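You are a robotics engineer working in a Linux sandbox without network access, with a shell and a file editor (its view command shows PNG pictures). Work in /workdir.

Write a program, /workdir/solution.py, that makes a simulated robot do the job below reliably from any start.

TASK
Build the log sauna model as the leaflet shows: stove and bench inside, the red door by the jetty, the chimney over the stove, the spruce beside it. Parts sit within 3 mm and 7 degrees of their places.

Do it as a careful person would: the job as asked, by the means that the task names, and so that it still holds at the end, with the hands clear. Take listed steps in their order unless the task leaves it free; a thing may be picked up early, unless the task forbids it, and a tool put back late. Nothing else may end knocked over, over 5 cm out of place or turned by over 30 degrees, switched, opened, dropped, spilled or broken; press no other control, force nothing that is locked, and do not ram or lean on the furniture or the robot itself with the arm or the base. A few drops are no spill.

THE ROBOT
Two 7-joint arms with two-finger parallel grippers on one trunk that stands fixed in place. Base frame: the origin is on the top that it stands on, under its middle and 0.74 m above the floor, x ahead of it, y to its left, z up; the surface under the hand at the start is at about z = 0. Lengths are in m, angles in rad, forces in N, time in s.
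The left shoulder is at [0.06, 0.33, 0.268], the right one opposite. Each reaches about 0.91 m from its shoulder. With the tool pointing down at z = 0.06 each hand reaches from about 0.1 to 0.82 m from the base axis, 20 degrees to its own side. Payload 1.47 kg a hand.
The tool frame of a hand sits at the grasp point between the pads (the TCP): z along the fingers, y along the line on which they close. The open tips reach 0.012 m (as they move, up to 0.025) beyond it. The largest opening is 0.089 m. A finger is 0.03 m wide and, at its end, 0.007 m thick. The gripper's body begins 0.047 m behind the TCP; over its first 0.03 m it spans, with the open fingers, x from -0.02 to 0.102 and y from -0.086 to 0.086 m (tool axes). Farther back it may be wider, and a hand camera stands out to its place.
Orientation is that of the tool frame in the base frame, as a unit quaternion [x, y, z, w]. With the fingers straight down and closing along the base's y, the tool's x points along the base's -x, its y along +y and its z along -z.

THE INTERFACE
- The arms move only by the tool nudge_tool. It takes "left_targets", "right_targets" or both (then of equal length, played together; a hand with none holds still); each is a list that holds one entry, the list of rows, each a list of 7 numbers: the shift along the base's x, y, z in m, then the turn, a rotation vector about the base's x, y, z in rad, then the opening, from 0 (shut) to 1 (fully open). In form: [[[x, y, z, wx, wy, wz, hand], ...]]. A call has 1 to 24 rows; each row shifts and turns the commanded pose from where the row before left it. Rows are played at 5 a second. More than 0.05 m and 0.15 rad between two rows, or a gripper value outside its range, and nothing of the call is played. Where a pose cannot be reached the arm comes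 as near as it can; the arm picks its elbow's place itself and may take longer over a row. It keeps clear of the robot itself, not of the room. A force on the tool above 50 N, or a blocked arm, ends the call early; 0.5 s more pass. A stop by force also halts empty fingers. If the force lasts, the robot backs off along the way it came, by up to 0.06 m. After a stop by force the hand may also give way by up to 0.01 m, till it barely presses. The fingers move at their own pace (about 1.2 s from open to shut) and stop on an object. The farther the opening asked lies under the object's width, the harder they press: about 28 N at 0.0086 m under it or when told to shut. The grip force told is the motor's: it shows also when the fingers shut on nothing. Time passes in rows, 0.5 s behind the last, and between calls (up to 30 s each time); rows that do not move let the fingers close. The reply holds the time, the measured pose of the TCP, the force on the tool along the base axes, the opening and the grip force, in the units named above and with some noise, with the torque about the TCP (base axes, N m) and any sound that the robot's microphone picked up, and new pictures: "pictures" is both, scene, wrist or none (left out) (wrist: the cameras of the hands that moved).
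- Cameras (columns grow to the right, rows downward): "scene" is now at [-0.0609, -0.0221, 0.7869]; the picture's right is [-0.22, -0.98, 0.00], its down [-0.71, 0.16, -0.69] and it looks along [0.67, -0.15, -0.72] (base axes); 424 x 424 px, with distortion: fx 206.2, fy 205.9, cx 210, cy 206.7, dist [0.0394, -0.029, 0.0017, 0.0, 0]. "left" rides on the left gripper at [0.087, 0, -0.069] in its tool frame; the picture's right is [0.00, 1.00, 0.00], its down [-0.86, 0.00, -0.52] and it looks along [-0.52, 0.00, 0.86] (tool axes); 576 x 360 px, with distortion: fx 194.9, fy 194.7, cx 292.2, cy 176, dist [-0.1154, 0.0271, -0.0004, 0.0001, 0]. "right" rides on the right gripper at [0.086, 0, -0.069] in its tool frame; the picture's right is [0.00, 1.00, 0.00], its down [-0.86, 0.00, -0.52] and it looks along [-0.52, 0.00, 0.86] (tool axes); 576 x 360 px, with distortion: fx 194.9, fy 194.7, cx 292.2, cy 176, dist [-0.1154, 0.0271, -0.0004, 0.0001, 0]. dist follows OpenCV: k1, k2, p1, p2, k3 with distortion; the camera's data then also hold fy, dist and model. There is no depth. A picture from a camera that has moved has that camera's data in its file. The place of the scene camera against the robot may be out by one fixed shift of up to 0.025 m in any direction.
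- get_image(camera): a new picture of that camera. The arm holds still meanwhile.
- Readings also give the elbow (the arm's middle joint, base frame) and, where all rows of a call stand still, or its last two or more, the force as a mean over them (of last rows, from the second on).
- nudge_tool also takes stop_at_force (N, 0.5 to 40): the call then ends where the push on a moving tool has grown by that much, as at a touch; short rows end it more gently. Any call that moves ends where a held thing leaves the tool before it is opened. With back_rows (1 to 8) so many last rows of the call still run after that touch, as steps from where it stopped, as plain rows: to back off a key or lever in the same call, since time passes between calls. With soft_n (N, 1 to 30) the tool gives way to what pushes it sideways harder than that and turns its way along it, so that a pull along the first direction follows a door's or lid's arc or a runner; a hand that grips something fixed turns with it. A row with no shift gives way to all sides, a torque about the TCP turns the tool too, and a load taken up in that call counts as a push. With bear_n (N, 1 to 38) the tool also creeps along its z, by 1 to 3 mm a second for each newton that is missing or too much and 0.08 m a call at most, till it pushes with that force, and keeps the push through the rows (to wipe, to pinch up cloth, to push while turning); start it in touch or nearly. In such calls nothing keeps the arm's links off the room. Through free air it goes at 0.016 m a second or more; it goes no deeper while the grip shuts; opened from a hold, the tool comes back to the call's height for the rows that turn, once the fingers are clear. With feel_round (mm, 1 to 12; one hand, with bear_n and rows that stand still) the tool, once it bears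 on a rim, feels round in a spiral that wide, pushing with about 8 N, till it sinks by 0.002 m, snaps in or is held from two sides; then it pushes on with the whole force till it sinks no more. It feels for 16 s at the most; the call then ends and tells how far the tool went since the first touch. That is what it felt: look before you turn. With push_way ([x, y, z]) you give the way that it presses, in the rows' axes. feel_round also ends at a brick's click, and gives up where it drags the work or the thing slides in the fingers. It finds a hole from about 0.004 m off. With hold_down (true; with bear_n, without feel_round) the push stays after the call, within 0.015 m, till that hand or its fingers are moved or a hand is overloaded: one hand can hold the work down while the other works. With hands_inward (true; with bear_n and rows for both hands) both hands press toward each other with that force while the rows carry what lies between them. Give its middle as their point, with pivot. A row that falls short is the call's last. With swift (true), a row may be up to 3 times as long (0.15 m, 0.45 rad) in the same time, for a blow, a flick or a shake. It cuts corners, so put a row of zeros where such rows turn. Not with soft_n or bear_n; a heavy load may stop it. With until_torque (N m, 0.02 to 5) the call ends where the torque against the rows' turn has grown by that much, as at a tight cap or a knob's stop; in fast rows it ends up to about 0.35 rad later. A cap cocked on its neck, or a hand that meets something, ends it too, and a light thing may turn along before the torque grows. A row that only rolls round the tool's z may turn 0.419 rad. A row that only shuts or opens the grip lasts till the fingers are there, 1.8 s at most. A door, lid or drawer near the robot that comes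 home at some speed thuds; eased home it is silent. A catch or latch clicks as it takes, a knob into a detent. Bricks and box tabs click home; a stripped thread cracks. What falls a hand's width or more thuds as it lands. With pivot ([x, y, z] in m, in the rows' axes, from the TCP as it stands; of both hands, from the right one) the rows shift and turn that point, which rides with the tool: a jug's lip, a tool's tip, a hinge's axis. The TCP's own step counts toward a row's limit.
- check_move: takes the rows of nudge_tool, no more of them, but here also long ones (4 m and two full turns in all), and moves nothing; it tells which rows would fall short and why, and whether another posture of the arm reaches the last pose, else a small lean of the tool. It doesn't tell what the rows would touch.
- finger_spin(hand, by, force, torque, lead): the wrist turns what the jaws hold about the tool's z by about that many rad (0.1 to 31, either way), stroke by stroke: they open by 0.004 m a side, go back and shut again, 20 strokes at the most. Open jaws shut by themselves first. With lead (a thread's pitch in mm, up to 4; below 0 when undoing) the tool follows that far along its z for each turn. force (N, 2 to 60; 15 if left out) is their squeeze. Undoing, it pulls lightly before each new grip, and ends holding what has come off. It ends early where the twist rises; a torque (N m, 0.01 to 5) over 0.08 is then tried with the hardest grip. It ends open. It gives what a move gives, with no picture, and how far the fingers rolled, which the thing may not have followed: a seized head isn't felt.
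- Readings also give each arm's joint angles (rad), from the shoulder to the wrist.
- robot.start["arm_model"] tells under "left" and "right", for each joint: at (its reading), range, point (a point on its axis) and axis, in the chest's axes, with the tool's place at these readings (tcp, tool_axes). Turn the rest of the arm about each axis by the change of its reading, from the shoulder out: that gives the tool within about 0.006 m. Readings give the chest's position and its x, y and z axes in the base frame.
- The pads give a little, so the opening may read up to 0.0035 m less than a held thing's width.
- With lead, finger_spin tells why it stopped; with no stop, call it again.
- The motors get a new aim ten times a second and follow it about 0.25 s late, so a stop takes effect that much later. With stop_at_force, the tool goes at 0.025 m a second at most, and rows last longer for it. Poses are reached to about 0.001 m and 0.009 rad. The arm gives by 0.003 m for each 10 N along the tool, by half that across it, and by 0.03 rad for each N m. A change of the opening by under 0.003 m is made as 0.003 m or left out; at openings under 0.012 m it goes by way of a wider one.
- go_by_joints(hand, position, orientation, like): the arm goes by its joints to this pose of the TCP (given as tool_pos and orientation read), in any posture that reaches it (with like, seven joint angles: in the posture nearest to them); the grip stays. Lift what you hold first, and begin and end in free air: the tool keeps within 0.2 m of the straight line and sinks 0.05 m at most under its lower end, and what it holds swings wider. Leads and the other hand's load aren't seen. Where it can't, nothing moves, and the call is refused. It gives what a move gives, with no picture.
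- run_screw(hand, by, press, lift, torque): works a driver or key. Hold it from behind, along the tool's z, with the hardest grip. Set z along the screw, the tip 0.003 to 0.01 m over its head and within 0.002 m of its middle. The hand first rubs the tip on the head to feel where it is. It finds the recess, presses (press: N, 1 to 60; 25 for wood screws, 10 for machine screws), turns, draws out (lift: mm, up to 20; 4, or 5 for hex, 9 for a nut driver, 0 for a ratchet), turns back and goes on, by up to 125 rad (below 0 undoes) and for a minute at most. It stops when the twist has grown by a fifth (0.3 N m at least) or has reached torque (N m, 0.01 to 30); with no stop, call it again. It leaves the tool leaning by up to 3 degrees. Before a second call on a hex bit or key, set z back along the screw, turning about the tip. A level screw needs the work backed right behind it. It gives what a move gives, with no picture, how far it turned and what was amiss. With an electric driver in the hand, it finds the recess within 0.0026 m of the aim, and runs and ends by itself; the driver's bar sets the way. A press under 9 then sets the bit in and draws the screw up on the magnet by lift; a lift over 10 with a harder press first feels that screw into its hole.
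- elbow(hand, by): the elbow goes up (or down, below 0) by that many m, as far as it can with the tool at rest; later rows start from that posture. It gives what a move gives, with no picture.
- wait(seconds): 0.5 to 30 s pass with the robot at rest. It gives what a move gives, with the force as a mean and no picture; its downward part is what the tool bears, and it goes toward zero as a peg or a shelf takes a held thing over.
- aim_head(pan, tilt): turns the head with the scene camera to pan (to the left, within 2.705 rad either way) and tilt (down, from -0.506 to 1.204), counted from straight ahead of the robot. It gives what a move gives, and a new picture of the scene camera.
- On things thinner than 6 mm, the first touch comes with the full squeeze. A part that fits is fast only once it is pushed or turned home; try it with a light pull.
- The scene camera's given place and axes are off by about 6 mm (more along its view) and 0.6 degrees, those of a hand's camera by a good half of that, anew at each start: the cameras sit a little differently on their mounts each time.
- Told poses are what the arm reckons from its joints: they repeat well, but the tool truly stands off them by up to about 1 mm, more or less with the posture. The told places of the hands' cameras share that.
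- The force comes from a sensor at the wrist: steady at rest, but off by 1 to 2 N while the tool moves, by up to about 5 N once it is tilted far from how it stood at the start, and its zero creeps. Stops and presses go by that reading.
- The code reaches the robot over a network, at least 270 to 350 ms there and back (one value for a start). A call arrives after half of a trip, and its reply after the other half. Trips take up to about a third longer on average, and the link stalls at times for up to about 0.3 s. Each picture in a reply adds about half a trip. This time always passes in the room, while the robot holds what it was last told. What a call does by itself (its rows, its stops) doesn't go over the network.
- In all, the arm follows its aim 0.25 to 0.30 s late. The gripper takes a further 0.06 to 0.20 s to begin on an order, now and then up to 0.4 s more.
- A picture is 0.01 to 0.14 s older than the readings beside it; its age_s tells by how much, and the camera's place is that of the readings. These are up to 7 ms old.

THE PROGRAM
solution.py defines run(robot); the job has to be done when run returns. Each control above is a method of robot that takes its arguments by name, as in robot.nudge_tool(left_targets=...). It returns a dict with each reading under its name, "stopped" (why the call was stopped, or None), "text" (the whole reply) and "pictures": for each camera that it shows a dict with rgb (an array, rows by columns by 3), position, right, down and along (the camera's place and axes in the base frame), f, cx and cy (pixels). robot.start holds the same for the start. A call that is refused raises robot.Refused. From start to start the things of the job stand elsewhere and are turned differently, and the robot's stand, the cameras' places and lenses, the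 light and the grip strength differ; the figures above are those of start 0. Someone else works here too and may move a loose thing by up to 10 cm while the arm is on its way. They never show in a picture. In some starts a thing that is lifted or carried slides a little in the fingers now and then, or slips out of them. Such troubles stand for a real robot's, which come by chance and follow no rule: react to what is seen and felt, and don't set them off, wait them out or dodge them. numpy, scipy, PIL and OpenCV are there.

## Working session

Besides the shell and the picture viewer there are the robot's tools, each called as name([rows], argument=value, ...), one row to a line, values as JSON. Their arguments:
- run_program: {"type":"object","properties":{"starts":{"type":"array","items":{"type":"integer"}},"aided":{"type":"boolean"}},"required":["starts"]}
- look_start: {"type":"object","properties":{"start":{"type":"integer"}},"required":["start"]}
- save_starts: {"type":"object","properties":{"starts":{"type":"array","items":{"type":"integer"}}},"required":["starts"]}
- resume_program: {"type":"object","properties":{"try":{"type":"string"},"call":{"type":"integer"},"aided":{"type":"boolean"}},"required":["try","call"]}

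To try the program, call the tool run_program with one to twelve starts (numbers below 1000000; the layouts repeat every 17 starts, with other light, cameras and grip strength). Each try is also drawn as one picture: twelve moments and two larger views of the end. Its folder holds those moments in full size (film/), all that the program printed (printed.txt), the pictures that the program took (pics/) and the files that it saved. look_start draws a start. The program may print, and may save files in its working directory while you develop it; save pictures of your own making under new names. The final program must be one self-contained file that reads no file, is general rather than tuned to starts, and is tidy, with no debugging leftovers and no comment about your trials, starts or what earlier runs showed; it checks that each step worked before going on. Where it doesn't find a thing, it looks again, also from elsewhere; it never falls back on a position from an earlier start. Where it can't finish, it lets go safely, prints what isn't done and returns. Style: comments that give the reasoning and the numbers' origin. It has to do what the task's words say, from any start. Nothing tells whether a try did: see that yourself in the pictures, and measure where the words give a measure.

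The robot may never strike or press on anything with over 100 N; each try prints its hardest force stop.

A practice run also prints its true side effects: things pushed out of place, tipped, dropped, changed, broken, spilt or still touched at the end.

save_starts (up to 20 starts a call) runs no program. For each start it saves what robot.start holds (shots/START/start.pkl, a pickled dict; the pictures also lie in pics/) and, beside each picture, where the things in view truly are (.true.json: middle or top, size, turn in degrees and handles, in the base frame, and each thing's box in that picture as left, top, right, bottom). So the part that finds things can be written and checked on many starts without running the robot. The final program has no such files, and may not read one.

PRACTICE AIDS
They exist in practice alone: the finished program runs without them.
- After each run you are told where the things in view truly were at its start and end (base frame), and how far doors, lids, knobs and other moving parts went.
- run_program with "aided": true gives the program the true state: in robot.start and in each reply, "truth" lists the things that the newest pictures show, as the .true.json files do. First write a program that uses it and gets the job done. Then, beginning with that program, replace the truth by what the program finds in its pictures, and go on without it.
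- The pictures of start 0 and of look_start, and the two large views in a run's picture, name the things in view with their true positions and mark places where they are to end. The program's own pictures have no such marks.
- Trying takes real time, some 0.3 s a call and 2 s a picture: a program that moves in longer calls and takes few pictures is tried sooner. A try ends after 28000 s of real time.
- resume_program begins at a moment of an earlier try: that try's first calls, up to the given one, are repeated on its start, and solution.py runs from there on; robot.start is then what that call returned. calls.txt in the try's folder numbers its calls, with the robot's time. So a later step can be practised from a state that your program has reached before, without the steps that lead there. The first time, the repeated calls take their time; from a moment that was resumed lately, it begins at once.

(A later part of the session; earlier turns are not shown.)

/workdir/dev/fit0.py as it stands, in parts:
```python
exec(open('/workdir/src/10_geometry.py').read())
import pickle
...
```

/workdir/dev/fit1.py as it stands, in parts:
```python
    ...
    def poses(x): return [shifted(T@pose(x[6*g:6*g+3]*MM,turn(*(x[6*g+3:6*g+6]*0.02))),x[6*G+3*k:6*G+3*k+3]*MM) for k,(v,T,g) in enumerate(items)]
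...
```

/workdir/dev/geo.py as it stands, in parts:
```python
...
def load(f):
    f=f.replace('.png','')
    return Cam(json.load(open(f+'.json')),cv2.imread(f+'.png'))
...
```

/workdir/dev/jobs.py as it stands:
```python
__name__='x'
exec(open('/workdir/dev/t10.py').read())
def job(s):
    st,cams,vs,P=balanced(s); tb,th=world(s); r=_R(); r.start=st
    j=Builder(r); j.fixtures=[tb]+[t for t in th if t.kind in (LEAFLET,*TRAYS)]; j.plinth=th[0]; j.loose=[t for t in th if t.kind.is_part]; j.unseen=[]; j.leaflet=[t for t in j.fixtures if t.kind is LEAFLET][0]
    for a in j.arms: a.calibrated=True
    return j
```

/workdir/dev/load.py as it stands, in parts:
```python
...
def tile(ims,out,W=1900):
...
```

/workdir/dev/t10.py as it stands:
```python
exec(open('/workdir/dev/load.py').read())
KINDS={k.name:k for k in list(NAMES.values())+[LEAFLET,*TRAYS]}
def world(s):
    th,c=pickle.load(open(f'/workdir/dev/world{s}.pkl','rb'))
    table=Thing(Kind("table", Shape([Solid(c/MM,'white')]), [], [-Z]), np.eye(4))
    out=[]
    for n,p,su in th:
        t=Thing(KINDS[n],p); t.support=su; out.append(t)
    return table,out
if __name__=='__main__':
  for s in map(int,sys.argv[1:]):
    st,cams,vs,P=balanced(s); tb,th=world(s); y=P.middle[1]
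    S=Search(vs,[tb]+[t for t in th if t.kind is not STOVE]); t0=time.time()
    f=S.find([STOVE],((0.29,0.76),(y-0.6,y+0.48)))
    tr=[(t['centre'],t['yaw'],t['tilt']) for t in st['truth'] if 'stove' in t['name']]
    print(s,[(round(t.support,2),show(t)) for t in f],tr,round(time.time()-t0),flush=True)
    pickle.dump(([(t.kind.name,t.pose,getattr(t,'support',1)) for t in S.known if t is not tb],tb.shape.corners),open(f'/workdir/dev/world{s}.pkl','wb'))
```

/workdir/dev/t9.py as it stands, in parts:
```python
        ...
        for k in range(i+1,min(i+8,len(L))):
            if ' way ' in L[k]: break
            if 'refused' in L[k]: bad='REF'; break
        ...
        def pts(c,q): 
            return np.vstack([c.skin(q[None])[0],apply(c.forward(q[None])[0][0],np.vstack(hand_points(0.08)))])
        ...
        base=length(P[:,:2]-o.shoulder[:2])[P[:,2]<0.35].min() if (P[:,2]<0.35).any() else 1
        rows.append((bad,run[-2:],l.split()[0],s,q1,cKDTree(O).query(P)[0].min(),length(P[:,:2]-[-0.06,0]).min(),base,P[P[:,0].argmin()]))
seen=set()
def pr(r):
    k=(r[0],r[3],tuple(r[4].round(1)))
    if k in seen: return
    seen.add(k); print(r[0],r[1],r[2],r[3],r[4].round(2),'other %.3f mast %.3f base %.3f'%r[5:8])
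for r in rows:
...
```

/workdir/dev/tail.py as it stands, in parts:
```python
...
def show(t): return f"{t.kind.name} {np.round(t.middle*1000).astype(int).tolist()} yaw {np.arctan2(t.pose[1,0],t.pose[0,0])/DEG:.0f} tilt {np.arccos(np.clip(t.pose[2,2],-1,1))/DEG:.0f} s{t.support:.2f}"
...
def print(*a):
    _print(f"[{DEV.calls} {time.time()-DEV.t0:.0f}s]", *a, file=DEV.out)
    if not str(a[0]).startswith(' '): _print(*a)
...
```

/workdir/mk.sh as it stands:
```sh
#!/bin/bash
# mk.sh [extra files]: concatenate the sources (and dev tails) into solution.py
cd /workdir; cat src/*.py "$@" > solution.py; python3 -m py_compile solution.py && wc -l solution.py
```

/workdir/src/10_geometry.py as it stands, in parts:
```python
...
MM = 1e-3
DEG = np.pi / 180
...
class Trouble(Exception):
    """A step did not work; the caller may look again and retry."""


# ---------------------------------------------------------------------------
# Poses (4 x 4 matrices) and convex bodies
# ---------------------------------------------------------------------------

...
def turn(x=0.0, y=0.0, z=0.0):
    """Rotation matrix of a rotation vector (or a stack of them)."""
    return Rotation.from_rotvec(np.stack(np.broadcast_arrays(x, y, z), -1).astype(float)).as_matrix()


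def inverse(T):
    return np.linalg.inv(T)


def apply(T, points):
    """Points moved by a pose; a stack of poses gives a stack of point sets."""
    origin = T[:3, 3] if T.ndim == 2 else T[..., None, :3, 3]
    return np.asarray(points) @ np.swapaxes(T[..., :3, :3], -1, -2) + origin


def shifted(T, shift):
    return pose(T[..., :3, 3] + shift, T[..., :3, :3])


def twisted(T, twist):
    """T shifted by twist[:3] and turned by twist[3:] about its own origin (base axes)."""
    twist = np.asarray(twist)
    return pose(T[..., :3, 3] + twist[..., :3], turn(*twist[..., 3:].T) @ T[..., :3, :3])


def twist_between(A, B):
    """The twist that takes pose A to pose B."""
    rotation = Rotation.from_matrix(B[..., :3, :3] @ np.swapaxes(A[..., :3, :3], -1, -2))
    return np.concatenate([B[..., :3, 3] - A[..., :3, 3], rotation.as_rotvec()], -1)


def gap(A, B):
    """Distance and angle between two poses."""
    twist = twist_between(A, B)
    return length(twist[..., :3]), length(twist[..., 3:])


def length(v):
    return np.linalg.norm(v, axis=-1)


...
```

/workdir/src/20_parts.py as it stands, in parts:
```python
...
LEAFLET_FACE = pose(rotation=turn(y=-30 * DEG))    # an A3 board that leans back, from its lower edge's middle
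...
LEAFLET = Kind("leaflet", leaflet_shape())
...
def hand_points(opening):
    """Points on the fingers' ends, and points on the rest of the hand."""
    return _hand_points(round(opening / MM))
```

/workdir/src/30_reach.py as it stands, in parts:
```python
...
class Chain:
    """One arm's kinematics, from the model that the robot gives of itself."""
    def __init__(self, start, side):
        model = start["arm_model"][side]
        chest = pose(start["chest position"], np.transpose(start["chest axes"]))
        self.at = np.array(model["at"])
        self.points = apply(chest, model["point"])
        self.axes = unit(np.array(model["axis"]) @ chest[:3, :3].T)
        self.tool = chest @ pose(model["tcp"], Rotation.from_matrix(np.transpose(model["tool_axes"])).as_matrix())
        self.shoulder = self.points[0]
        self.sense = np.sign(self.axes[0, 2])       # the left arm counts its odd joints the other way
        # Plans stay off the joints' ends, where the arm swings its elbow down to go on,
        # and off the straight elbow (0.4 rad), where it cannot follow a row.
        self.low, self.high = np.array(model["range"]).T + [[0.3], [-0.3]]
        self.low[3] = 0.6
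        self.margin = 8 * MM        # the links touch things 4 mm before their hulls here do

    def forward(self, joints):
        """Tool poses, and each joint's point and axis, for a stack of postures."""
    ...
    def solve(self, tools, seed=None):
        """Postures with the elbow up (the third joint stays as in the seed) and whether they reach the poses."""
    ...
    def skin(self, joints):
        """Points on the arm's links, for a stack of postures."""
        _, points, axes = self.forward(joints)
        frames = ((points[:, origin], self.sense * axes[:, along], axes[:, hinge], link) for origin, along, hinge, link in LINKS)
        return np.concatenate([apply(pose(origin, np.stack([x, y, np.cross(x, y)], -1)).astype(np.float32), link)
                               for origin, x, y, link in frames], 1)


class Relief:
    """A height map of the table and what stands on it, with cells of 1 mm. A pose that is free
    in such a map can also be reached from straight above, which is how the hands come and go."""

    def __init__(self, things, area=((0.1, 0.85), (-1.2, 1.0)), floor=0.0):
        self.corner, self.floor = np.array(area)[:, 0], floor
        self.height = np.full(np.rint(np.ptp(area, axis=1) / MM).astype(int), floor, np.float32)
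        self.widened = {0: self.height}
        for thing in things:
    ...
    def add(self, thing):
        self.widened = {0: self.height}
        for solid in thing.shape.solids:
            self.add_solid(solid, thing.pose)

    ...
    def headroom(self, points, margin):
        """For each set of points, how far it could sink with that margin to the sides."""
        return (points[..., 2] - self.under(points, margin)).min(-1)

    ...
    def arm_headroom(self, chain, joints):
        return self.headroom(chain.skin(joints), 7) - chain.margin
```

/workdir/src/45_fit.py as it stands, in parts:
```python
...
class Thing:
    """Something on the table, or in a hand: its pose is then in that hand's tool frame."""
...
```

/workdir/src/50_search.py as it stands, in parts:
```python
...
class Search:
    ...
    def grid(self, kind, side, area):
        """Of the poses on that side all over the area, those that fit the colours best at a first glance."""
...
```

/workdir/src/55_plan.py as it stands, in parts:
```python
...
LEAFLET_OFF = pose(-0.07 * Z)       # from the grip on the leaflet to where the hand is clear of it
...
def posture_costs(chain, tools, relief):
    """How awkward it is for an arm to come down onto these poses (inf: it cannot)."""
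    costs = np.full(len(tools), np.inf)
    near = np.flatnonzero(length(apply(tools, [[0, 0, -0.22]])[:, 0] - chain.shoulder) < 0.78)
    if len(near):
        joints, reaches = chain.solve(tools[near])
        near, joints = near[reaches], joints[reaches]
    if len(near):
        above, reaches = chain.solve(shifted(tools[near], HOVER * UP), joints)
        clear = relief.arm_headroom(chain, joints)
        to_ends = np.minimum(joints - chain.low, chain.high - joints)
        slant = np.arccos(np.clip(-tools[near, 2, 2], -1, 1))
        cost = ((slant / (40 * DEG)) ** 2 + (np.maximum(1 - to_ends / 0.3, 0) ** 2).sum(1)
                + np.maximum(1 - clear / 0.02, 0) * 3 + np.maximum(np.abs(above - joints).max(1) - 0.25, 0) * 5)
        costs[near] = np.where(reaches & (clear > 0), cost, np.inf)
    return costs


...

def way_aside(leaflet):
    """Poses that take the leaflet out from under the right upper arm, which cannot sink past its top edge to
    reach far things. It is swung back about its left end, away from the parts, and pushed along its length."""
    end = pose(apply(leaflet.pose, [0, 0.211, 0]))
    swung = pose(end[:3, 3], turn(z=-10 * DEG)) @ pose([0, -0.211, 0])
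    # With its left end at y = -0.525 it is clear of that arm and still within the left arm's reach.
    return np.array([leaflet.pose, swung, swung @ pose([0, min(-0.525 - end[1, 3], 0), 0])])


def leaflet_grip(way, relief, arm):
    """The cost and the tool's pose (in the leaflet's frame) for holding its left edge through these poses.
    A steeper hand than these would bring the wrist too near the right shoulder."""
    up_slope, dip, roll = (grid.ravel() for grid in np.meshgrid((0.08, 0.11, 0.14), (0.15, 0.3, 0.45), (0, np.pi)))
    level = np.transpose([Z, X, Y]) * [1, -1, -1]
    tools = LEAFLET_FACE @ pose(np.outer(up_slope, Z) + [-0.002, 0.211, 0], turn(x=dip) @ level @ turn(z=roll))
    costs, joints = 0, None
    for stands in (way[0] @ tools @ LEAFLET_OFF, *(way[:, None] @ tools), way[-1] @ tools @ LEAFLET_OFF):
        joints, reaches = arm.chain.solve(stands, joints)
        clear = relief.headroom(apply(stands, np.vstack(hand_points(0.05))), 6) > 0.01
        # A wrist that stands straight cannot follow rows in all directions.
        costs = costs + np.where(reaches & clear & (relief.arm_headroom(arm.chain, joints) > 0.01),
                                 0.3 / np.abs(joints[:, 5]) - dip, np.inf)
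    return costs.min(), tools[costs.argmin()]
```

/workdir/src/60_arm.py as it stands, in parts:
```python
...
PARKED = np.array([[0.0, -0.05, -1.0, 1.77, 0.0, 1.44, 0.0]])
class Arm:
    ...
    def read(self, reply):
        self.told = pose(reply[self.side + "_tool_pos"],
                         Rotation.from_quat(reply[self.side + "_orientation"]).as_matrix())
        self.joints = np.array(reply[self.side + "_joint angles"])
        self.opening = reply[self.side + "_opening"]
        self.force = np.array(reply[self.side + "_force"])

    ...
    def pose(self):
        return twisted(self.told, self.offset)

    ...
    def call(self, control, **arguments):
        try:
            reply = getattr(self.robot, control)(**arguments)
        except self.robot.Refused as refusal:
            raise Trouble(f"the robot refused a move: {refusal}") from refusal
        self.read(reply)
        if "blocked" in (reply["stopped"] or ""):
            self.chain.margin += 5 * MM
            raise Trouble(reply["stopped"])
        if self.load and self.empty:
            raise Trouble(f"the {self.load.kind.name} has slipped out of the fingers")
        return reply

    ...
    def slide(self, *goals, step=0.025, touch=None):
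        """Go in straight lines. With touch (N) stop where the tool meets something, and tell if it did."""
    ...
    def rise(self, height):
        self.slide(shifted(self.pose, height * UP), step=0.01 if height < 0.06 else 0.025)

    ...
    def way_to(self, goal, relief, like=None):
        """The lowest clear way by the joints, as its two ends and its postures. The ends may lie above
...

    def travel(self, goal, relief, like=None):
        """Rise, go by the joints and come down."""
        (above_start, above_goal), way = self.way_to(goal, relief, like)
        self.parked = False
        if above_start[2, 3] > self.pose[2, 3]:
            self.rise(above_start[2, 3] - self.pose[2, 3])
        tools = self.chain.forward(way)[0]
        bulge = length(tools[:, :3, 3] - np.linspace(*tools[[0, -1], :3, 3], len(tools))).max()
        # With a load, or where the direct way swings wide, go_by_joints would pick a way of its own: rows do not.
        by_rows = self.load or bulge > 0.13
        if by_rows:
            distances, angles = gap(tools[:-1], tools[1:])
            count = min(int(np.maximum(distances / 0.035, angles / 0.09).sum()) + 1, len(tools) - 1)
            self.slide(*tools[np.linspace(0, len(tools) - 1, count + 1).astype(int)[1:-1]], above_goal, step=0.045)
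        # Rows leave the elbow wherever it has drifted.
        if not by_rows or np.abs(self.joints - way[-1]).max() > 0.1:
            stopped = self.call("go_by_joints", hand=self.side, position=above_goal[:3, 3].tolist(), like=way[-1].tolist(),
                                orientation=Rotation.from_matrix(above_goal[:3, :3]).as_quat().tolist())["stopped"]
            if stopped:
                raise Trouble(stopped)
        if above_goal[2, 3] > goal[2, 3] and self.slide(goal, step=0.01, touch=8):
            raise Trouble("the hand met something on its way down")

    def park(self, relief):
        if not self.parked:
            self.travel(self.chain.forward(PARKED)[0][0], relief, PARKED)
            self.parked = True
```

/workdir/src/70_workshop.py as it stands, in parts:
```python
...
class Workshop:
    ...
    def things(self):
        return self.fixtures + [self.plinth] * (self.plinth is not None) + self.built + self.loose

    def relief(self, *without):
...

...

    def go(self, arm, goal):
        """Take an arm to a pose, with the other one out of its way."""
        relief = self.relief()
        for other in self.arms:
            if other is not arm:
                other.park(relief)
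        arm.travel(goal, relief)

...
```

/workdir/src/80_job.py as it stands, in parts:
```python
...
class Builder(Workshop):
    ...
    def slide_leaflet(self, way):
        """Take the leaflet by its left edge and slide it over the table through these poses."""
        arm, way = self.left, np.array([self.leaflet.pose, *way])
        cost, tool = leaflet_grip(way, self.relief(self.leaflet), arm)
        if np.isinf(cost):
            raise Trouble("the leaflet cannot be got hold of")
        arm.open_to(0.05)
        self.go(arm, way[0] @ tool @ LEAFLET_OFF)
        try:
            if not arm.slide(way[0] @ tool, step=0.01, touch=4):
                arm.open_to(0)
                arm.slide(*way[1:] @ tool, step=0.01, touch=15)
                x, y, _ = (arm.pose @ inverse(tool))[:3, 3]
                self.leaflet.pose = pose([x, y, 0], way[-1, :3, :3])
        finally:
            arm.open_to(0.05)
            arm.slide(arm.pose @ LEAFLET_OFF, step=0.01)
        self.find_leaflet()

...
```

```bash
cd /workdir && sed -i "s/if ' way ' in L\[k\]: break/if re.search(r'way [rl] ',L[k]): break/" dev/t9.py && sed -i "s/print(r\[0\],r\[1\],r\[2\],r\[3\],r\[4\].round(2)/print(r[0],r[1],r[2],r[3],r[9].round(1),r[4].round(2)/; s/P\[P\[:,0\].argmin()\]))/0,q0))/" dev/t9.py && python3 dev/t9.py
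```

```text
REF 22 [930 r [ 0.4  0.2  0.   1.9 -0.   1.   2. ] [ 1.51  0.38  0.    1.91 -1.12  1.19  2.18] other 0.029 mast 0.104 base 0.073
REF 22 [982 r [ 1.   0.4 -0.   1.9  0.   0.8  2.6] [ 1.52  0.3   0.    1.88 -1.09  1.24  2.09] other 0.029 mast 0.098 base 0.101
REF 29 [141 r [ 0.1  1.3 -1.   1.3  1.1  0.2  0. ] [-0.43  0.94 -0.31  0.96  0.3   0.98 -0.32] other 0.513 mast 0.253 base 0.551
BLK 29 [800 l [-0.2 -0.  -0.9  1.8  0.   1.4 -0. ] [ 0.92  0.89  0.7   1.63  0.24 -0.43  1.83] other 0.004 mast 0.153 base 0.071
REF 29 [810 l [-0.  -0.  -1.   1.8  0.   1.4  0. ] [ 0.92  0.95  0.7   1.62  0.18 -0.47  1.84] other 0.005 mast 0.158 base 0.070
REF 29 [820 l [-0.2 -0.  -0.8  1.8  0.   1.4 -0. ] [ 0.9   0.89  0.7   1.63  0.18 -0.42  1.87] other 0.004 mast 0.160 base 0.075
BLK 29 [840 l [-0.2 -0.  -0.8  1.8  0.   1.4 -0. ] [ 0.9   0.89  0.7   1.63  0.19 -0.43  1.86] other 0.004 mast 0.160 base 0.075
BLK 29 [870 l [-0.  -0.  -1.   1.8  0.   1.4  0. ] [ 0.91  0.95  0.7   1.62  0.16 -0.47  1.86] other 0.005 mast 0.161 base 0.073
REF 29 [901 l [-0.2 -0.  -0.8  1.8  0.   1.4 -0. ] [ 0.91  0.89  0.7   1.63  0.23 -0.43  1.83] other 0.003 mast 0.157 base 0.072
REF 33 [130 r [-0.6  1.3 -0.4  0.8  1.8  0.8 -1.8] [ 0.23  0.07  0.    2.19 -1.09  1.33  2.23] other 0.504 mast 0.251 base 0.551
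REF 33 [133 r [ 1.6  1.4 -1.7  2.3  0.4  0.9  1.2] [ 0.24  0.    0.    2.14 -1.06  1.4   2.13] other 0.506 mast 0.251 base 0.552
REF 33 [135 r [ 1.6  1.3 -1.8  2.2  0.4  0.9  1.1] [ 0.24 -0.03  0.    2.1  -1.05  1.43  2.08] other 0.507 mast 0.250 base 0.552
REF 33 [1211 l [ 0.9  1.1  0.6  1.2 -1.4  0.2  0.3] [ 0.74  0.68  0.7   1.6  -1.34  0.24 -2.38] other 0.015 mast 0.190 base 0.068
--- nearest OK
 29 [111 l [-0.2 -0.  -0.8  1.8  0.   1.4 -0. ] [ 0.7   0.36  0.7   2.4   0.23 -0.76  2.22] other 0.050 mast 0.093 base 0.134
 33 [1205 l [-0.2 -0.  -0.8  1.8  0.   1.4 -0. ] [ 0.85  1.07  0.7   1.19 -1.39  0.29  0.22] other 0.050 mast 0.196 base 0.103
 33 [102 l [-0.2 -0.  -0.8  1.8  0.   1.4 -0. ] [ 0.45  0.21  0.69  2.5  -0.23 -0.68  2.55] other 0.093 mast 0.171 base 0.183
 22 [1018 r [ 1.1  0.3  0.1  2.2 -0.   0.4 -2.4] [ 1.21  0.39  0.    1.73 -0.    1.02  1.6 ] other 0.121 mast 0.170 base 0.182
 22 [691 r [ 1.1  0.5  0.   1.8 -0.   0.8 -1.6] [ 1.19  0.51  0.    1.7  -0.    0.93  2.37] other 0.123 mast 0.167 base 0.185
 22 [67 r [ 0.7  0.9  0.   1.  -0.   1.2 -1.2] [ 1.21  0.42  0.    1.83 -0.    0.89  1.21] other 0.124 mast 0.168 base 0.184
 22 [963 r [ 1.1  0.5  0.   1.8 -0.   0.9 -2. ] [ 1.2   0.39  0.    1.87 -0.    0.88  0.8 ] other 0.133 mast 0.172 base 0.179
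 22 [1066 r [-0.  -0.  -1.   1.8  0.   1.4 -0. ] [ 1.18  0.33  0.    1.86 -0.    0.95  0.4 ] other 0.145 mast 0.181 base 0.180
 22 [682 r [-0.3 -0.  -0.7  1.8  0.   1.4 -0. ] [ 1.18  0.38  0.    1.9  -0.    0.86  0.39] other 0.144 mast 0.176 base 0.181
```

```bash
cd /workdir && cat >> dev/t9.py <<'E'
print('=== axis distance, all z')
out=[]
st=pickle.load(open(f'runs/019_start29/start.pkl','rb')); ch={'r':Chain(st,'right'),'l':Chain(st,'left')}
for r in rows:
    c=ch[r[3]]; o=ch['l' if r[3]=='r' else 'r']
    for tag,q in ((r[0] or 'ok',r[4]),('was',r[9])):
        P=c.skin(q[None])[0]; d=length(P[:,:2]-o.shoulder[:2]); k=d.argmin()
        out.append((d[k],tag,r[1],r[2],r[3],q.round(2),(P[k]-o.shoulder*[1,1,0]).round(2),cKDTree(pts(o,PARKED[0])).query(P)[0].min().round(3)))
seen=set()
for o in sorted(out,key=lambda o:o[0]):
    k=(o[1],tuple(o[5].round(1)))
    if o[0]<0.16 and k not in seen: seen.add(k); print('%.3f'%o[0],*o[1:])
E
python3 dev/t9.py | sed -n '/===/,$p'
```

```text
=== axis distance, all z
0.070 REF 29 [810 l [ 0.92  0.95  0.7   1.62  0.18 -0.47  1.84] [0.02 0.07 0.27] 0.005
0.071 BLK 29 [800 l [ 0.92  0.89  0.7   1.63  0.24 -0.43  1.83] [0.01 0.07 0.29] 0.004
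0.071 REF 29 [911 l [ 0.92  0.89  0.7   1.63  0.24 -0.44  1.83] [0.01 0.07 0.29] 0.004
0.071 REF 22 [1088 r [ 1.51  0.38  0.    1.9  -1.12  1.19  2.18] [ 0.   -0.07  0.33] 0.028
0.073 REF 22 [983 r [ 1.51  0.34  0.    1.89 -1.1   1.22  2.14] [ 0.01 -0.07  0.36] 0.027
0.073 BLK 29 [870 l [ 0.91  0.95  0.7   1.62  0.16 -0.47  1.86] [0.03 0.07 0.27] 0.005
0.075 REF 29 [830 l [ 0.9   0.89  0.7   1.63  0.19 -0.43  1.86] [0.02 0.07 0.28] 0.004
0.075 BLK 29 [840 l [ 0.9   0.89  0.7   1.63  0.19 -0.43  1.86] [0.02 0.07 0.28] 0.004
0.077 was 29 [923 l [ 0.97  0.92  0.59  1.63  0.08 -0.48  2.02] [0.02 0.07 0.25] 0.004
0.081 was 29 [121 l [ 1.02  0.99  0.49  1.58 -0.04 -0.51  2.15] [0.03 0.08 0.21] 0.005
0.082 was 29 [943 l [ 0.96  0.86  0.58  1.64  0.06 -0.42  2.05] [0.03 0.08 0.28] 0.003
0.083 was 29 [893 l [ 0.91  0.87  0.65  1.64  0.11 -0.41  1.96] [0.02 0.08 0.27] 0.002
0.083 was 29 [933 l [ 0.96  0.86  0.58  1.64  0.04 -0.42  2.07] [0.03 0.08 0.28] 0.004
0.085 was 29 [913 l [ 0.98  0.85  0.54  1.64  0.02 -0.43  2.13] [0.03 0.08 0.27] 0.003
0.085 was 29 [822 l [ 0.96  0.85  0.57  1.64  0.01 -0.42  2.11] [0.03 0.08 0.28] 0.006
0.086 was 29 [903 l [ 1.    0.84  0.51  1.64 -0.01 -0.42  2.18] [0.03 0.08 0.27] 0.002
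0.089 was 33 [112 l [ 0.95  1.03  0.55  1.56 -0.06 -0.49  2.11] [0.05 0.07 0.2 ] 0.018
0.090 was 29 [872 l [ 0.87  0.92  0.66  1.63  0.14 -0.41  1.82] [0.05 0.08 0.26] 0.007
0.090 was 29 [862 l [ 0.86  0.87  0.68  1.65  0.15 -0.38  1.84] [0.04 0.08 0.28] 0.004
0.090 was 29 [802 l [ 0.95  0.84  0.55  1.64  0.05 -0.39  2.04] [0.03 0.08 0.26] 0.003
0.092 was 29 [973 l [ 1.03  0.83  0.44  1.64 -0.08 -0.42  2.28] [0.03 0.09 0.26] 0.005
0.092 was 29 [842 l [ 0.9   0.85  0.61  1.64  0.08 -0.36  1.96] [0.04 0.08 0.27] 0.007
0.095 REF 33 [1211 l [ 0.74  0.68  0.7   1.6  -1.34  0.24 -2.38] [0.09 0.03 0.34] 0.015
0.099 was 29 [883 l [ 0.94  0.83  0.53  1.65  0.01 -0.39  2.08] [0.04 0.09 0.26] 0.005
0.099 was 33 [1212 l [ 0.9   1.09  0.61  1.18 -1.39  0.23  0.27] [0.09 0.03 0.28] 0.042
0.103 ok 33 [1205 l [ 0.85  1.07  0.7   1.19 -1.39  0.29  0.22] [0.1  0.03 0.31] 0.05
```

```bash
cd /workdir && python3 - <<'E'
import re
def sub(f,a,b,n=1):
    s=open(f).read(); assert s.count(a)>=1,(f,a); assert n!=1 or s.count(a)==1,(f,a,s.count(a)); open(f,'w').write(s.replace(a,b))
f='src/30_reach.py'
sub(f,'''        self.margin = 8 * MM        # the links touch things 4 mm before their hulls here do
''','''        self.margin = 8 * MM        # the links touch things 4 mm before their hulls here do
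        self.refused = np.zeros((0, 7))     # postures that the robot would not take
''')
sub(f,'''        return np.concatenate([apply(pose(origin, np.stack([x, y, np.cross(x, y)], -1)).astype(np.float32), link)
                               for origin, x, y, link in frames], 1)
''','''        return np.concatenate([apply(pose(origin, np.stack([x, y, np.cross(x, y)], -1)).astype(np.float32), link)
                               for origin, x, y, link in frames], 1)

    def room_to_robot(self, skin):
        """How far these points stay from the other arm, parked upright over its shoulder, and from the head's mast."""
        columns = ((self.shoulder[0], -self.shoulder[1], 0.095), (-0.06, 0, 0.075))
        return np.min([np.hypot(skin[..., 0] - x, skin[..., 1] - y).min(-1) - radius for x, y, radius in columns], 0)

    def distrust(self, joints):
        """A cost for postures like those that the robot has refused."""
        return 10 * np.exp(-(length(joints[:, None, :6] - self.refused[:, :6]) / 0.3) ** 2).sum(1)
''')
sub(f,'''        return self.headroom(chain.skin(joints), 7) - chain.margin
''','''        skin = chain.skin(joints)
        return np.minimum(self.headroom(skin, 7) - chain.margin, chain.room_to_robot(skin))
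''')
sub('src/10_geometry.py','''    """A step did not work; the caller may look again and retry."""
''','''    """A step did not work; the caller may look again and retry."""


class Refusal(Trouble):
    """The robot would not make a move, and nothing has moved."""
''')
f='src/60_arm.py'
sub(f,'''            raise Trouble(f"the robot refused a move: {refusal}") from refusal
        self.read(reply)
        if "blocked" in (reply["stopped"] or ""):
            self.chain.margin += 5 * MM
            raise Trouble(reply["stopped"])
''','''            raise Refusal(f"the robot refused a move: {refusal}") from refusal
        self.read(reply)
        if "blocked" in (reply["stopped"] or ""):
            self.chain.refused = np.vstack([self.chain.refused, self.joints])
            self.chain.margin += 5 * MM * ("near the" not in reply["stopped"])
            raise Trouble(reply["stopped"])
''')
s=open(f).read()
a=s.index("    def travel(self"); b=s.index("    def park(self")
s=s[:a]+'''    def legs(self, way):
        """Postures that cut a way into legs on which the tool goes and turns nearly evenly. Where the direct
        way swings wide or tilts a load to and fro, go_by_joints would pick a way of its own."""
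        tools, first = self.chain.forward(way)[0], 0
        while first < len(way) - 1:
            for last in range(len(way) - 1, first, -1):
                even = twisted(tools[first], np.linspace(0, twist_between(tools[first], tools[last]), last - first + 1))
                distances, angles = gap(even, tools[first:last + 1])
                if distances.max() < 0.09 and (angles.max() < 0.08 or not self.load):
                    break
            yield way[last], tools[last]
            first = last

    def travel(self, goal, relief, like=None):
        """Rise, go by the joints and come down."""
        (above_start, above_goal), way = self.way_to(goal, relief, like)
        self.parked = False
        if above_start[2, 3] > self.pose[2, 3]:
            self.rise(above_start[2, 3] - self.pose[2, 3])
        for joints, tool in self.legs(way):
            try:
                stopped = self.call("go_by_joints", hand=self.side, position=tool[:3, 3].tolist(), like=joints.tolist(),
                                    orientation=Rotation.from_matrix(tool[:3, :3]).as_quat().tolist())["stopped"]
            except Refusal:
                print("   refused leg", self.joints.round(2), joints.round(2))  # DEBUG
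                self.chain.refused = np.vstack([self.chain.refused, way[-1]])
                # Rows do as well for one leg, but over long ways they let the elbow drift.
                stopped = self.slide(tool, step=0.04)
                if np.abs(self.joints - joints).max() > 0.6:
                    raise
            if stopped:
                raise Trouble(stopped)
        if above_goal[2, 3] > goal[2, 3] and self.slide(goal, step=0.01, touch=8):
            raise Trouble("the hand met something on its way down")

'''+s[b:]
open(f,'w').write(s)
f='src/55_plan.py'
sub(f,'''        costs[near] = np.where(reaches & (clear > 0), cost, np.inf)
''','''        costs[near] = np.where(reaches & (clear > 0), cost + chain.distrust(joints), np.inf)
''')
E
cat > dev/t9.py <<'E'
exec(open('/workdir/dev/jobs.py').read())
for s in (29,33,19,18):
    j=job(s); way=way_aside(j.leaflet); relief=j.relief(j.leaflet); arm=j.left; ch=arm.chain
    print(s,[show(Thing(LEAFLET,w)) for w in way[[0,-1]]])
    up,dip,roll,q3,flip=(g.ravel() for g in np.meshgrid((0.05,0.08,0.11,0.14),(0,0.15,0.3,0.45),(0,np.pi),(0,0.35,0.7,1.0),(0,1)))
    level = np.transpose([Z, X, Y]) * [1, -1, -1]
    tools = LEAFLET_FACE @ pose(np.outer(up, Z) + [-0.002, 0.211, 0], turn(x=dip) @ level @ turn(z=roll))
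    stands=[way[-1]@tools@LEAFLET_OFF,*(way[::-1,None]@tools),way[0]@tools@LEAFLET_OFF]
    seed=np.tile([0.9,0.9,0.5,1.5,0.2,-0.5,0.],(len(up),1)); seed[:,2]=q3; seed[:,0]=1.3-0.6*q3; seed[flip==1,4:6]=[2.4,0.5]
    r=Rotation.from_matrix((inverse(ch.forward(seed)[0])@stands[0])[:,:3,:3]).as_quat(); seed[:,6]=ch.sense*2*np.arctan(r[:,2]/(r[:,3]+1e-12))
    ok=np.ones(len(up),bool); rob=np.ones(len(up)); head=np.ones(len(up)); q6=np.ones(len(up)); J=[]; joints=seed; hand=np.ones(len(up))
    for T in stands:
        joints,re=ch.solve(T,joints); ok&=re; sk=ch.skin(joints); rob=np.minimum(rob,ch.room_to_robot(sk)); head=np.minimum(head,relief.headroom(sk,7)); q6=np.minimum(q6,np.abs(joints[:,5])); J.append(joints.copy())
        hand=np.minimum(hand,relief.headroom(apply(T,np.vstack(hand_points(0.05))),6))
    good=np.flatnonzero(ok&(head>0.015)&(hand>0.01)&(rob>0))
    for k in good[np.argsort(-np.minimum(rob[good],0.04)-0.05*q6[good])][:5]: print(up[k],dip[k],round(roll[k],1),q3[k],flip[k],'rob %.3f head %.3f hand %.3f q6 %.2f'%(rob[k],head[k],hand[k],q6[k]),J[1][k].round(2),J[-1][k].round(2))
E
./mk.sh; export OMP_NUM_THREADS=1; python3 dev/t9.py
```

```text
2280 solution.py
29 ['leaflet [246, -528, 130] yaw 3 tilt 0', 'leaflet [164, -715, 130] yaw -10 tilt 0']
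0.14 0.0 3.1 0.35 1 rob 0.005 head 0.065 hand 0.021 q6 0.64 [ 1.13  1.22  0.35  1.    2.29  0.64 -0.15] [ 0.75  0.55  0.35  2.3   2.64  1.21 -0.53]
0.14 0.0 3.1 0.7 1 rob 0.012 head 0.069 hand 0.021 q6 0.50 [ 0.97  1.31  0.7   0.97  2.09  0.5  -0.28] [ 0.39  0.68  0.7   2.28  2.56  1.09 -0.71]
0.14 0.0 3.1 1.0 1 rob 0.017 head 0.063 hand 0.021 q6 0.36 [ 0.88  1.43  1.    0.93  1.88  0.36 -0.37] [ 0.08  0.95  1.    2.24  2.49  0.9  -0.97]
0.14 0.3 0.0 0.0 0 rob 0.010 head 0.037 hand 0.085 q6 0.49 [ 1.24  1.41  0.    0.79 -0.8  -0.49  0.1 ] [ 1.2   0.7   0.    2.31 -0.17 -1.19 -0.52]
0.11 0.45 0.0 0.0 0 rob 0.004 head 0.045 hand 0.057 q6 0.32 [ 1.24  1.4   0.    0.77 -0.92 -0.32  0.22] [ 1.24  0.66  0.    2.31 -0.05 -1.01 -0.56]
33 ['leaflet [258, -492, 130] yaw -1 tilt 0', 'leaflet [184, -715, 130] yaw -10 tilt 0']
0.14 0.0 3.1 0.0 1 rob 0.014 head 0.062 hand 0.021 q6 0.76 [1.28 1.2  0.   1.   2.44 0.76 0.03] [ 0.96  0.5   0.    2.35  2.49  1.33 -0.35]
0.14 0.0 3.1 0.35 1 rob 0.020 head 0.064 hand 0.021 q6 0.64 [ 1.11  1.24  0.35  0.96  2.23  0.64 -0.1 ] [ 0.6   0.53  0.35  2.33  2.42  1.23 -0.46]
0.14 0.0 3.1 0.7 1 rob 0.027 head 0.067 hand 0.021 q6 0.50 [ 0.96  1.33  0.7   0.93  2.01  0.5  -0.21] [ 0.25  0.66  0.7   2.31  2.34  1.08 -0.6 ]
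0.14 0.3 0.0 0.35 0 rob 0.030 head 0.039 hand 0.085 q6 0.38 [ 1.09  1.46  0.35  0.75 -0.99 -0.38 -0.06] [ 0.71  0.72  0.35  2.38 -0.4  -1.15 -0.73]
0.14 0.0 3.1 1.0 1 rob 0.030 head 0.066 hand 0.021 q6 0.36 [ 0.87  1.44  1.    0.9   1.78  0.36 -0.27] [-0.05  0.91  1.    2.27  2.27  0.85 -0.81]
19 ['leaflet [265, -525, 130] yaw -2 tilt 0', 'leaflet [200, -715, 130] yaw -10 tilt 0']
0.14 0.0 3.1 0.0 1 rob 0.027 head 0.062 hand 0.021 q6 0.76 [1.26 1.23 0.   0.95 2.4  0.76 0.06] [ 0.99  0.56  0.    2.23  2.5   1.28 -0.31]
0.14 0.0 3.1 0.35 1 rob 0.032 head 0.063 hand 0.021 q6 0.64 [ 1.1   1.27  0.35  0.92  2.18  0.64 -0.05] [ 0.64  0.6   0.35  2.21  2.42  1.17 -0.44]
0.14 0.0 3.1 0.7 1 rob 0.038 head 0.065 hand 0.021 q6 0.49 [ 0.96  1.35  0.7   0.89  1.94  0.49 -0.15] [ 0.3   0.73  0.7   2.18  2.34  1.01 -0.59]
0.14 0.0 3.1 1.0 1 rob 0.040 head 0.066 hand 0.021 q6 0.36 [ 0.87  1.46  1.    0.87  1.7   0.36 -0.19] [ 0.02  0.98  1.    2.14  2.26  0.78 -0.8 ]
0.14 0.3 0.0 0.7 0 rob 0.021 head 0.047 hand 0.085 q6 0.29 [ 0.97  1.52  0.7   0.81 -0.98 -0.29 -0.43] [ 0.44  0.88  0.7   2.29 -0.35 -0.99 -1.01]
18 ['leaflet [243, -531, 130] yaw 2 tilt 0', 'leaflet [166, -715, 130] yaw -10 tilt 0']
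0.14 0.0 3.1 0.35 1 rob 0.007 head 0.058 hand 0.012 q6 0.64 [ 1.12  1.22  0.35  1.    2.29  0.64 -0.15] [ 0.74  0.56  0.35  2.28  2.6   1.19 -0.52]
0.14 0.0 3.1 0.7 1 rob 0.013 head 0.052 hand 0.012 q6 0.50 [ 0.97  1.32  0.7   0.96  2.08  0.5  -0.27] [ 0.38  0.69  0.7   2.25  2.53  1.07 -0.69]
0.14 0.0 3.1 1.0 1 rob 0.018 head 0.046 hand 0.012 q6 0.36 [ 0.88  1.43  1.    0.93  1.87  0.36 -0.35] [ 0.08  0.96  1.    2.22  2.46  0.87 -0.94]
0.14 0.3 0.0 0.0 0 rob 0.012 head 0.037 hand 0.085 q6 0.48 [ 1.23  1.42  0.    0.76 -0.83 -0.48  0.13] [ 1.19  0.71  0.    2.29 -0.21 -1.18 -0.51]
```

```bash
cd /workdir && cat > dev/ed.py <<'E'
def sub(f,a,b):
    f='/workdir/src/'+f; s=open(f).read(); assert s.count(a)==1,(f,a,s.count(a)); open(f,'w').write(s.replace(a,b))
def between(f,a,b,new):
    f='/workdir/src/'+f; s=open(f).read(); assert s.count(a)==1,(f,a,s.count(a)); i=s.index(a); j=s.index(b,i+1) if b else len(s); open(f,'w').write(s[:i]+new+s[j:])
E
python3 - <<'E'
exec(open('/workdir/dev/ed.py').read())
between('55_plan.py','def way_aside(',None,'''def way_aside(leaflet):
    """Poses that take the leaflet out from under the right upper arm, which cannot sink past its top edge to
    reach far things. It is swung back about its left end, away from the parts, and pushed to the right."""
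    end = apply(leaflet.pose, [0, 0.211, 0])
    swung = pose(end, turn(z=-10 * DEG)) @ pose([0, -0.211, 0])
    # Its left corner keeps just behind the line on which it stood, where no part can lie.
    along = turn(z=-3 * DEG) @ leaflet.pose[:3, 1]
    # With that corner at y = -0.525 it is clear of the right arm and still within the left arm's reach.
    return np.array([leaflet.pose, swung, shifted(swung, min(-0.525 - end[1], 0) * along)])


def leaflet_grip(way, relief, arm):
    """The cost, the tool's pose (in the leaflet's frame) and the first posture for holding its left edge through
    these poses. The hand lies about level, camera down, with its wrist bent away from the right shoulder."""
    up_slope, dip, swivel = (grid.ravel() for grid in np.meshgrid((0.14, 0.16, 0.18), (0, 0.15), (0.35, 0.7)))
    tools = LEAFLET_FACE @ pose(np.outer(up_slope, Z) + [-0.002, 0.211, 0], turn(x=dip) @ np.transpose([-Z, X, -Y]))
    joints = np.tile([0.9, 0.9, 0, 1.5, 2.3, 0.8, -0.3], (len(tools), 1))
    joints[:, 2], costs, postures = swivel, 0, []
    for stands in (way[0] @ tools @ LEAFLET_OFF, *(way[:, None] @ tools), way[-1] @ tools @ LEAFLET_OFF):
        joints, reaches = arm.chain.solve(stands, joints)
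        room = np.minimum(relief.headroom(apply(stands, np.vstack(hand_points(0.05))), 6), relief.arm_headroom(arm.chain, joints))
        # A wrist that stands straight cannot follow rows in all directions.
        cost = 0.3 / np.abs(joints[:, 5]) + 0.02 / room + arm.chain.distrust(joints)
        costs = costs + np.where(reaches & (room > 0), cost, np.inf)
        postures.append(joints)
    return costs.min(), tools[costs.argmin()], postures[0][[costs.argmin()]]
''')
sub('70_workshop.py','def go(self, arm, goal):','def go(self, arm, goal, like=None):')
sub('70_workshop.py','arm.travel(goal, relief)','arm.travel(goal, relief, like)')
sub('80_job.py','cost, tool = leaflet_grip(','cost, tool, posture = leaflet_grip(')
sub('80_job.py','self.go(arm, way[0] @ tool @ LEAFLET_OFF)','self.go(arm, way[0] @ tool @ LEAFLET_OFF, posture)')
E
cat > dev/t9.py <<'E'
exec(open('/workdir/dev/jobs.py').read())
for s in (29,33,19,18,32,23,26):
    j=job(s); way=way_aside(j.leaflet); relief=j.relief(j.leaflet); arm=j.left; ch=arm.chain
    print(s,[show(Thing(LEAFLET,w)) for w in way[[0,-1]]])
    for w in (way,way[::-1]):
        c,t,q=leaflet_grip(w,relief,arm); j.leaflet.pose=w[0]
        arm.joints=PARKED[0].copy(); arm.told=ch.forward(PARKED)[0][0]; arm.opening=0.05
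        try:
            e,wy=arm.way_to(w[0]@t@LEAFLET_OFF,j.relief(),q); r=f'z {e[1,2,3]:.2f} legs {len(list(arm.legs(wy)))}'
        except Trouble as x: r=x
        print('   %.1f'%c,(inverse(LEAFLET_FACE)@t)[:3,3].round(2),(inverse(LEAFLET_FACE)@t)[:3,2].round(2),q.round(2),ch.room_to_robot(ch.skin(q)).round(3),r)
E
./mk.sh; export OMP_NUM_THREADS=1; python3 dev/t9.py
```

```text
2283 solution.py
29 ['leaflet [246, -528, 130] yaw 3 tilt 0', 'leaflet [200, -718, 130] yaw -10 tilt 0']
   4.4 [-0.    0.21  0.18] [ 0. -1.  0.] [[ 0.45  0.52  0.7   2.34  2.66  1.08 -0.64]] [0.133] z 0.18 legs 3
   4.4 [-0.    0.21  0.18] [ 0. -1.  0.] [[ 0.74  1.04  0.7   1.42  2.2   0.62 -0.37]] [0.074] z 0.18 legs 3
33 ['leaflet [258, -492, 130] yaw -1 tilt 0', 'leaflet [209, -718, 130] yaw -10 tilt 0']
   4.0 [-0.    0.21  0.18] [ 0. -1.  0.] [[ 0.66  0.39  0.35  2.4   2.49  1.2  -0.41]] [0.141] z 0.18 legs 2
   4.0 [-0.    0.21  0.18] [ 0. -1.  0.] [[ 0.96  0.93  0.35  1.44  2.31  0.79 -0.2 ]] [0.076] z 0.18 legs 3
19 ['leaflet [265, -525, 130] yaw -2 tilt 0', 'leaflet [219, -718, 130] yaw -10 tilt 0']
   3.8 [-0.    0.21  0.18] [ 0. -1.  0.] [[ 0.69  0.47  0.35  2.28  2.48  1.14 -0.4 ]] [0.14] z 0.18 legs 2
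   3.8 [-0.    0.21  0.18] [ 0. -1.  0.] [[ 0.94  0.94  0.35  1.42  2.29  0.79 -0.17]] [0.083] z 0.18 legs 3
18 ['leaflet [243, -531, 130] yaw 2 tilt 0', 'leaflet [197, -718, 130] yaw -10 tilt 0']
   4.5 [-0.    0.21  0.18] [ 0. -1.  0.] [[ 0.44  0.53  0.7   2.32  2.62  1.07 -0.63]] [0.139] z 0.18 legs 3
   4.5 [-0.    0.21  0.18] [ 0. -1.  0.] [[ 0.74  1.04  0.7   1.42  2.21  0.62 -0.38]] [0.072] z 0.18 legs 3
32 ['leaflet [252, -520, 130] yaw -0 tilt 0', 'leaflet [205, -718, 130] yaw -10 tilt 0']
   4.1 [-0.    0.21  0.18] [ 0. -1.  0.] [[ 0.73  0.43  0.35  2.33  2.56  1.16 -0.43]] [0.128] z 0.18 legs 3
   4.1 [-0.    0.21  0.18] [ 0. -1.  0.] [[ 0.96  0.93  0.35  1.45  2.32  0.79 -0.2 ]] [0.072] z 0.18 legs 3
23 ['leaflet [243, -403, 130] yaw 1 tilt 0', 'leaflet [192, -718, 130] yaw -10 tilt 0']
   4.5 [-0.    0.21  0.18] [ 0. -1.  0.] [[ 0.19  0.25  0.7   2.71  2.43  1.29 -0.5 ]] [0.155] z 0.18 legs 2
   4.5 [-0.    0.21  0.18] [ 0. -1.  0.] [[ 0.75  1.04  0.7   1.43  2.23  0.63 -0.39]] [0.067] z 0.18 legs 3
26 ['leaflet [242, -205, 130] yaw -0 tilt 0', 'leaflet [176, -717, 130] yaw -10 tilt 0']
   inf [-0.    0.21  0.14] [ 0. -1.  0.] [[-0.34  0.26  0.35  2.9   1.57  1.48 -0.53]] [0.249] there is no clear way for the arm
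   inf [-0.    0.21  0.14] [ 0. -1.  0.] [[ 0.98  1.01  0.35  1.42  2.34  0.81 -0.25]] [0.066] z 0.18 legs 3
```

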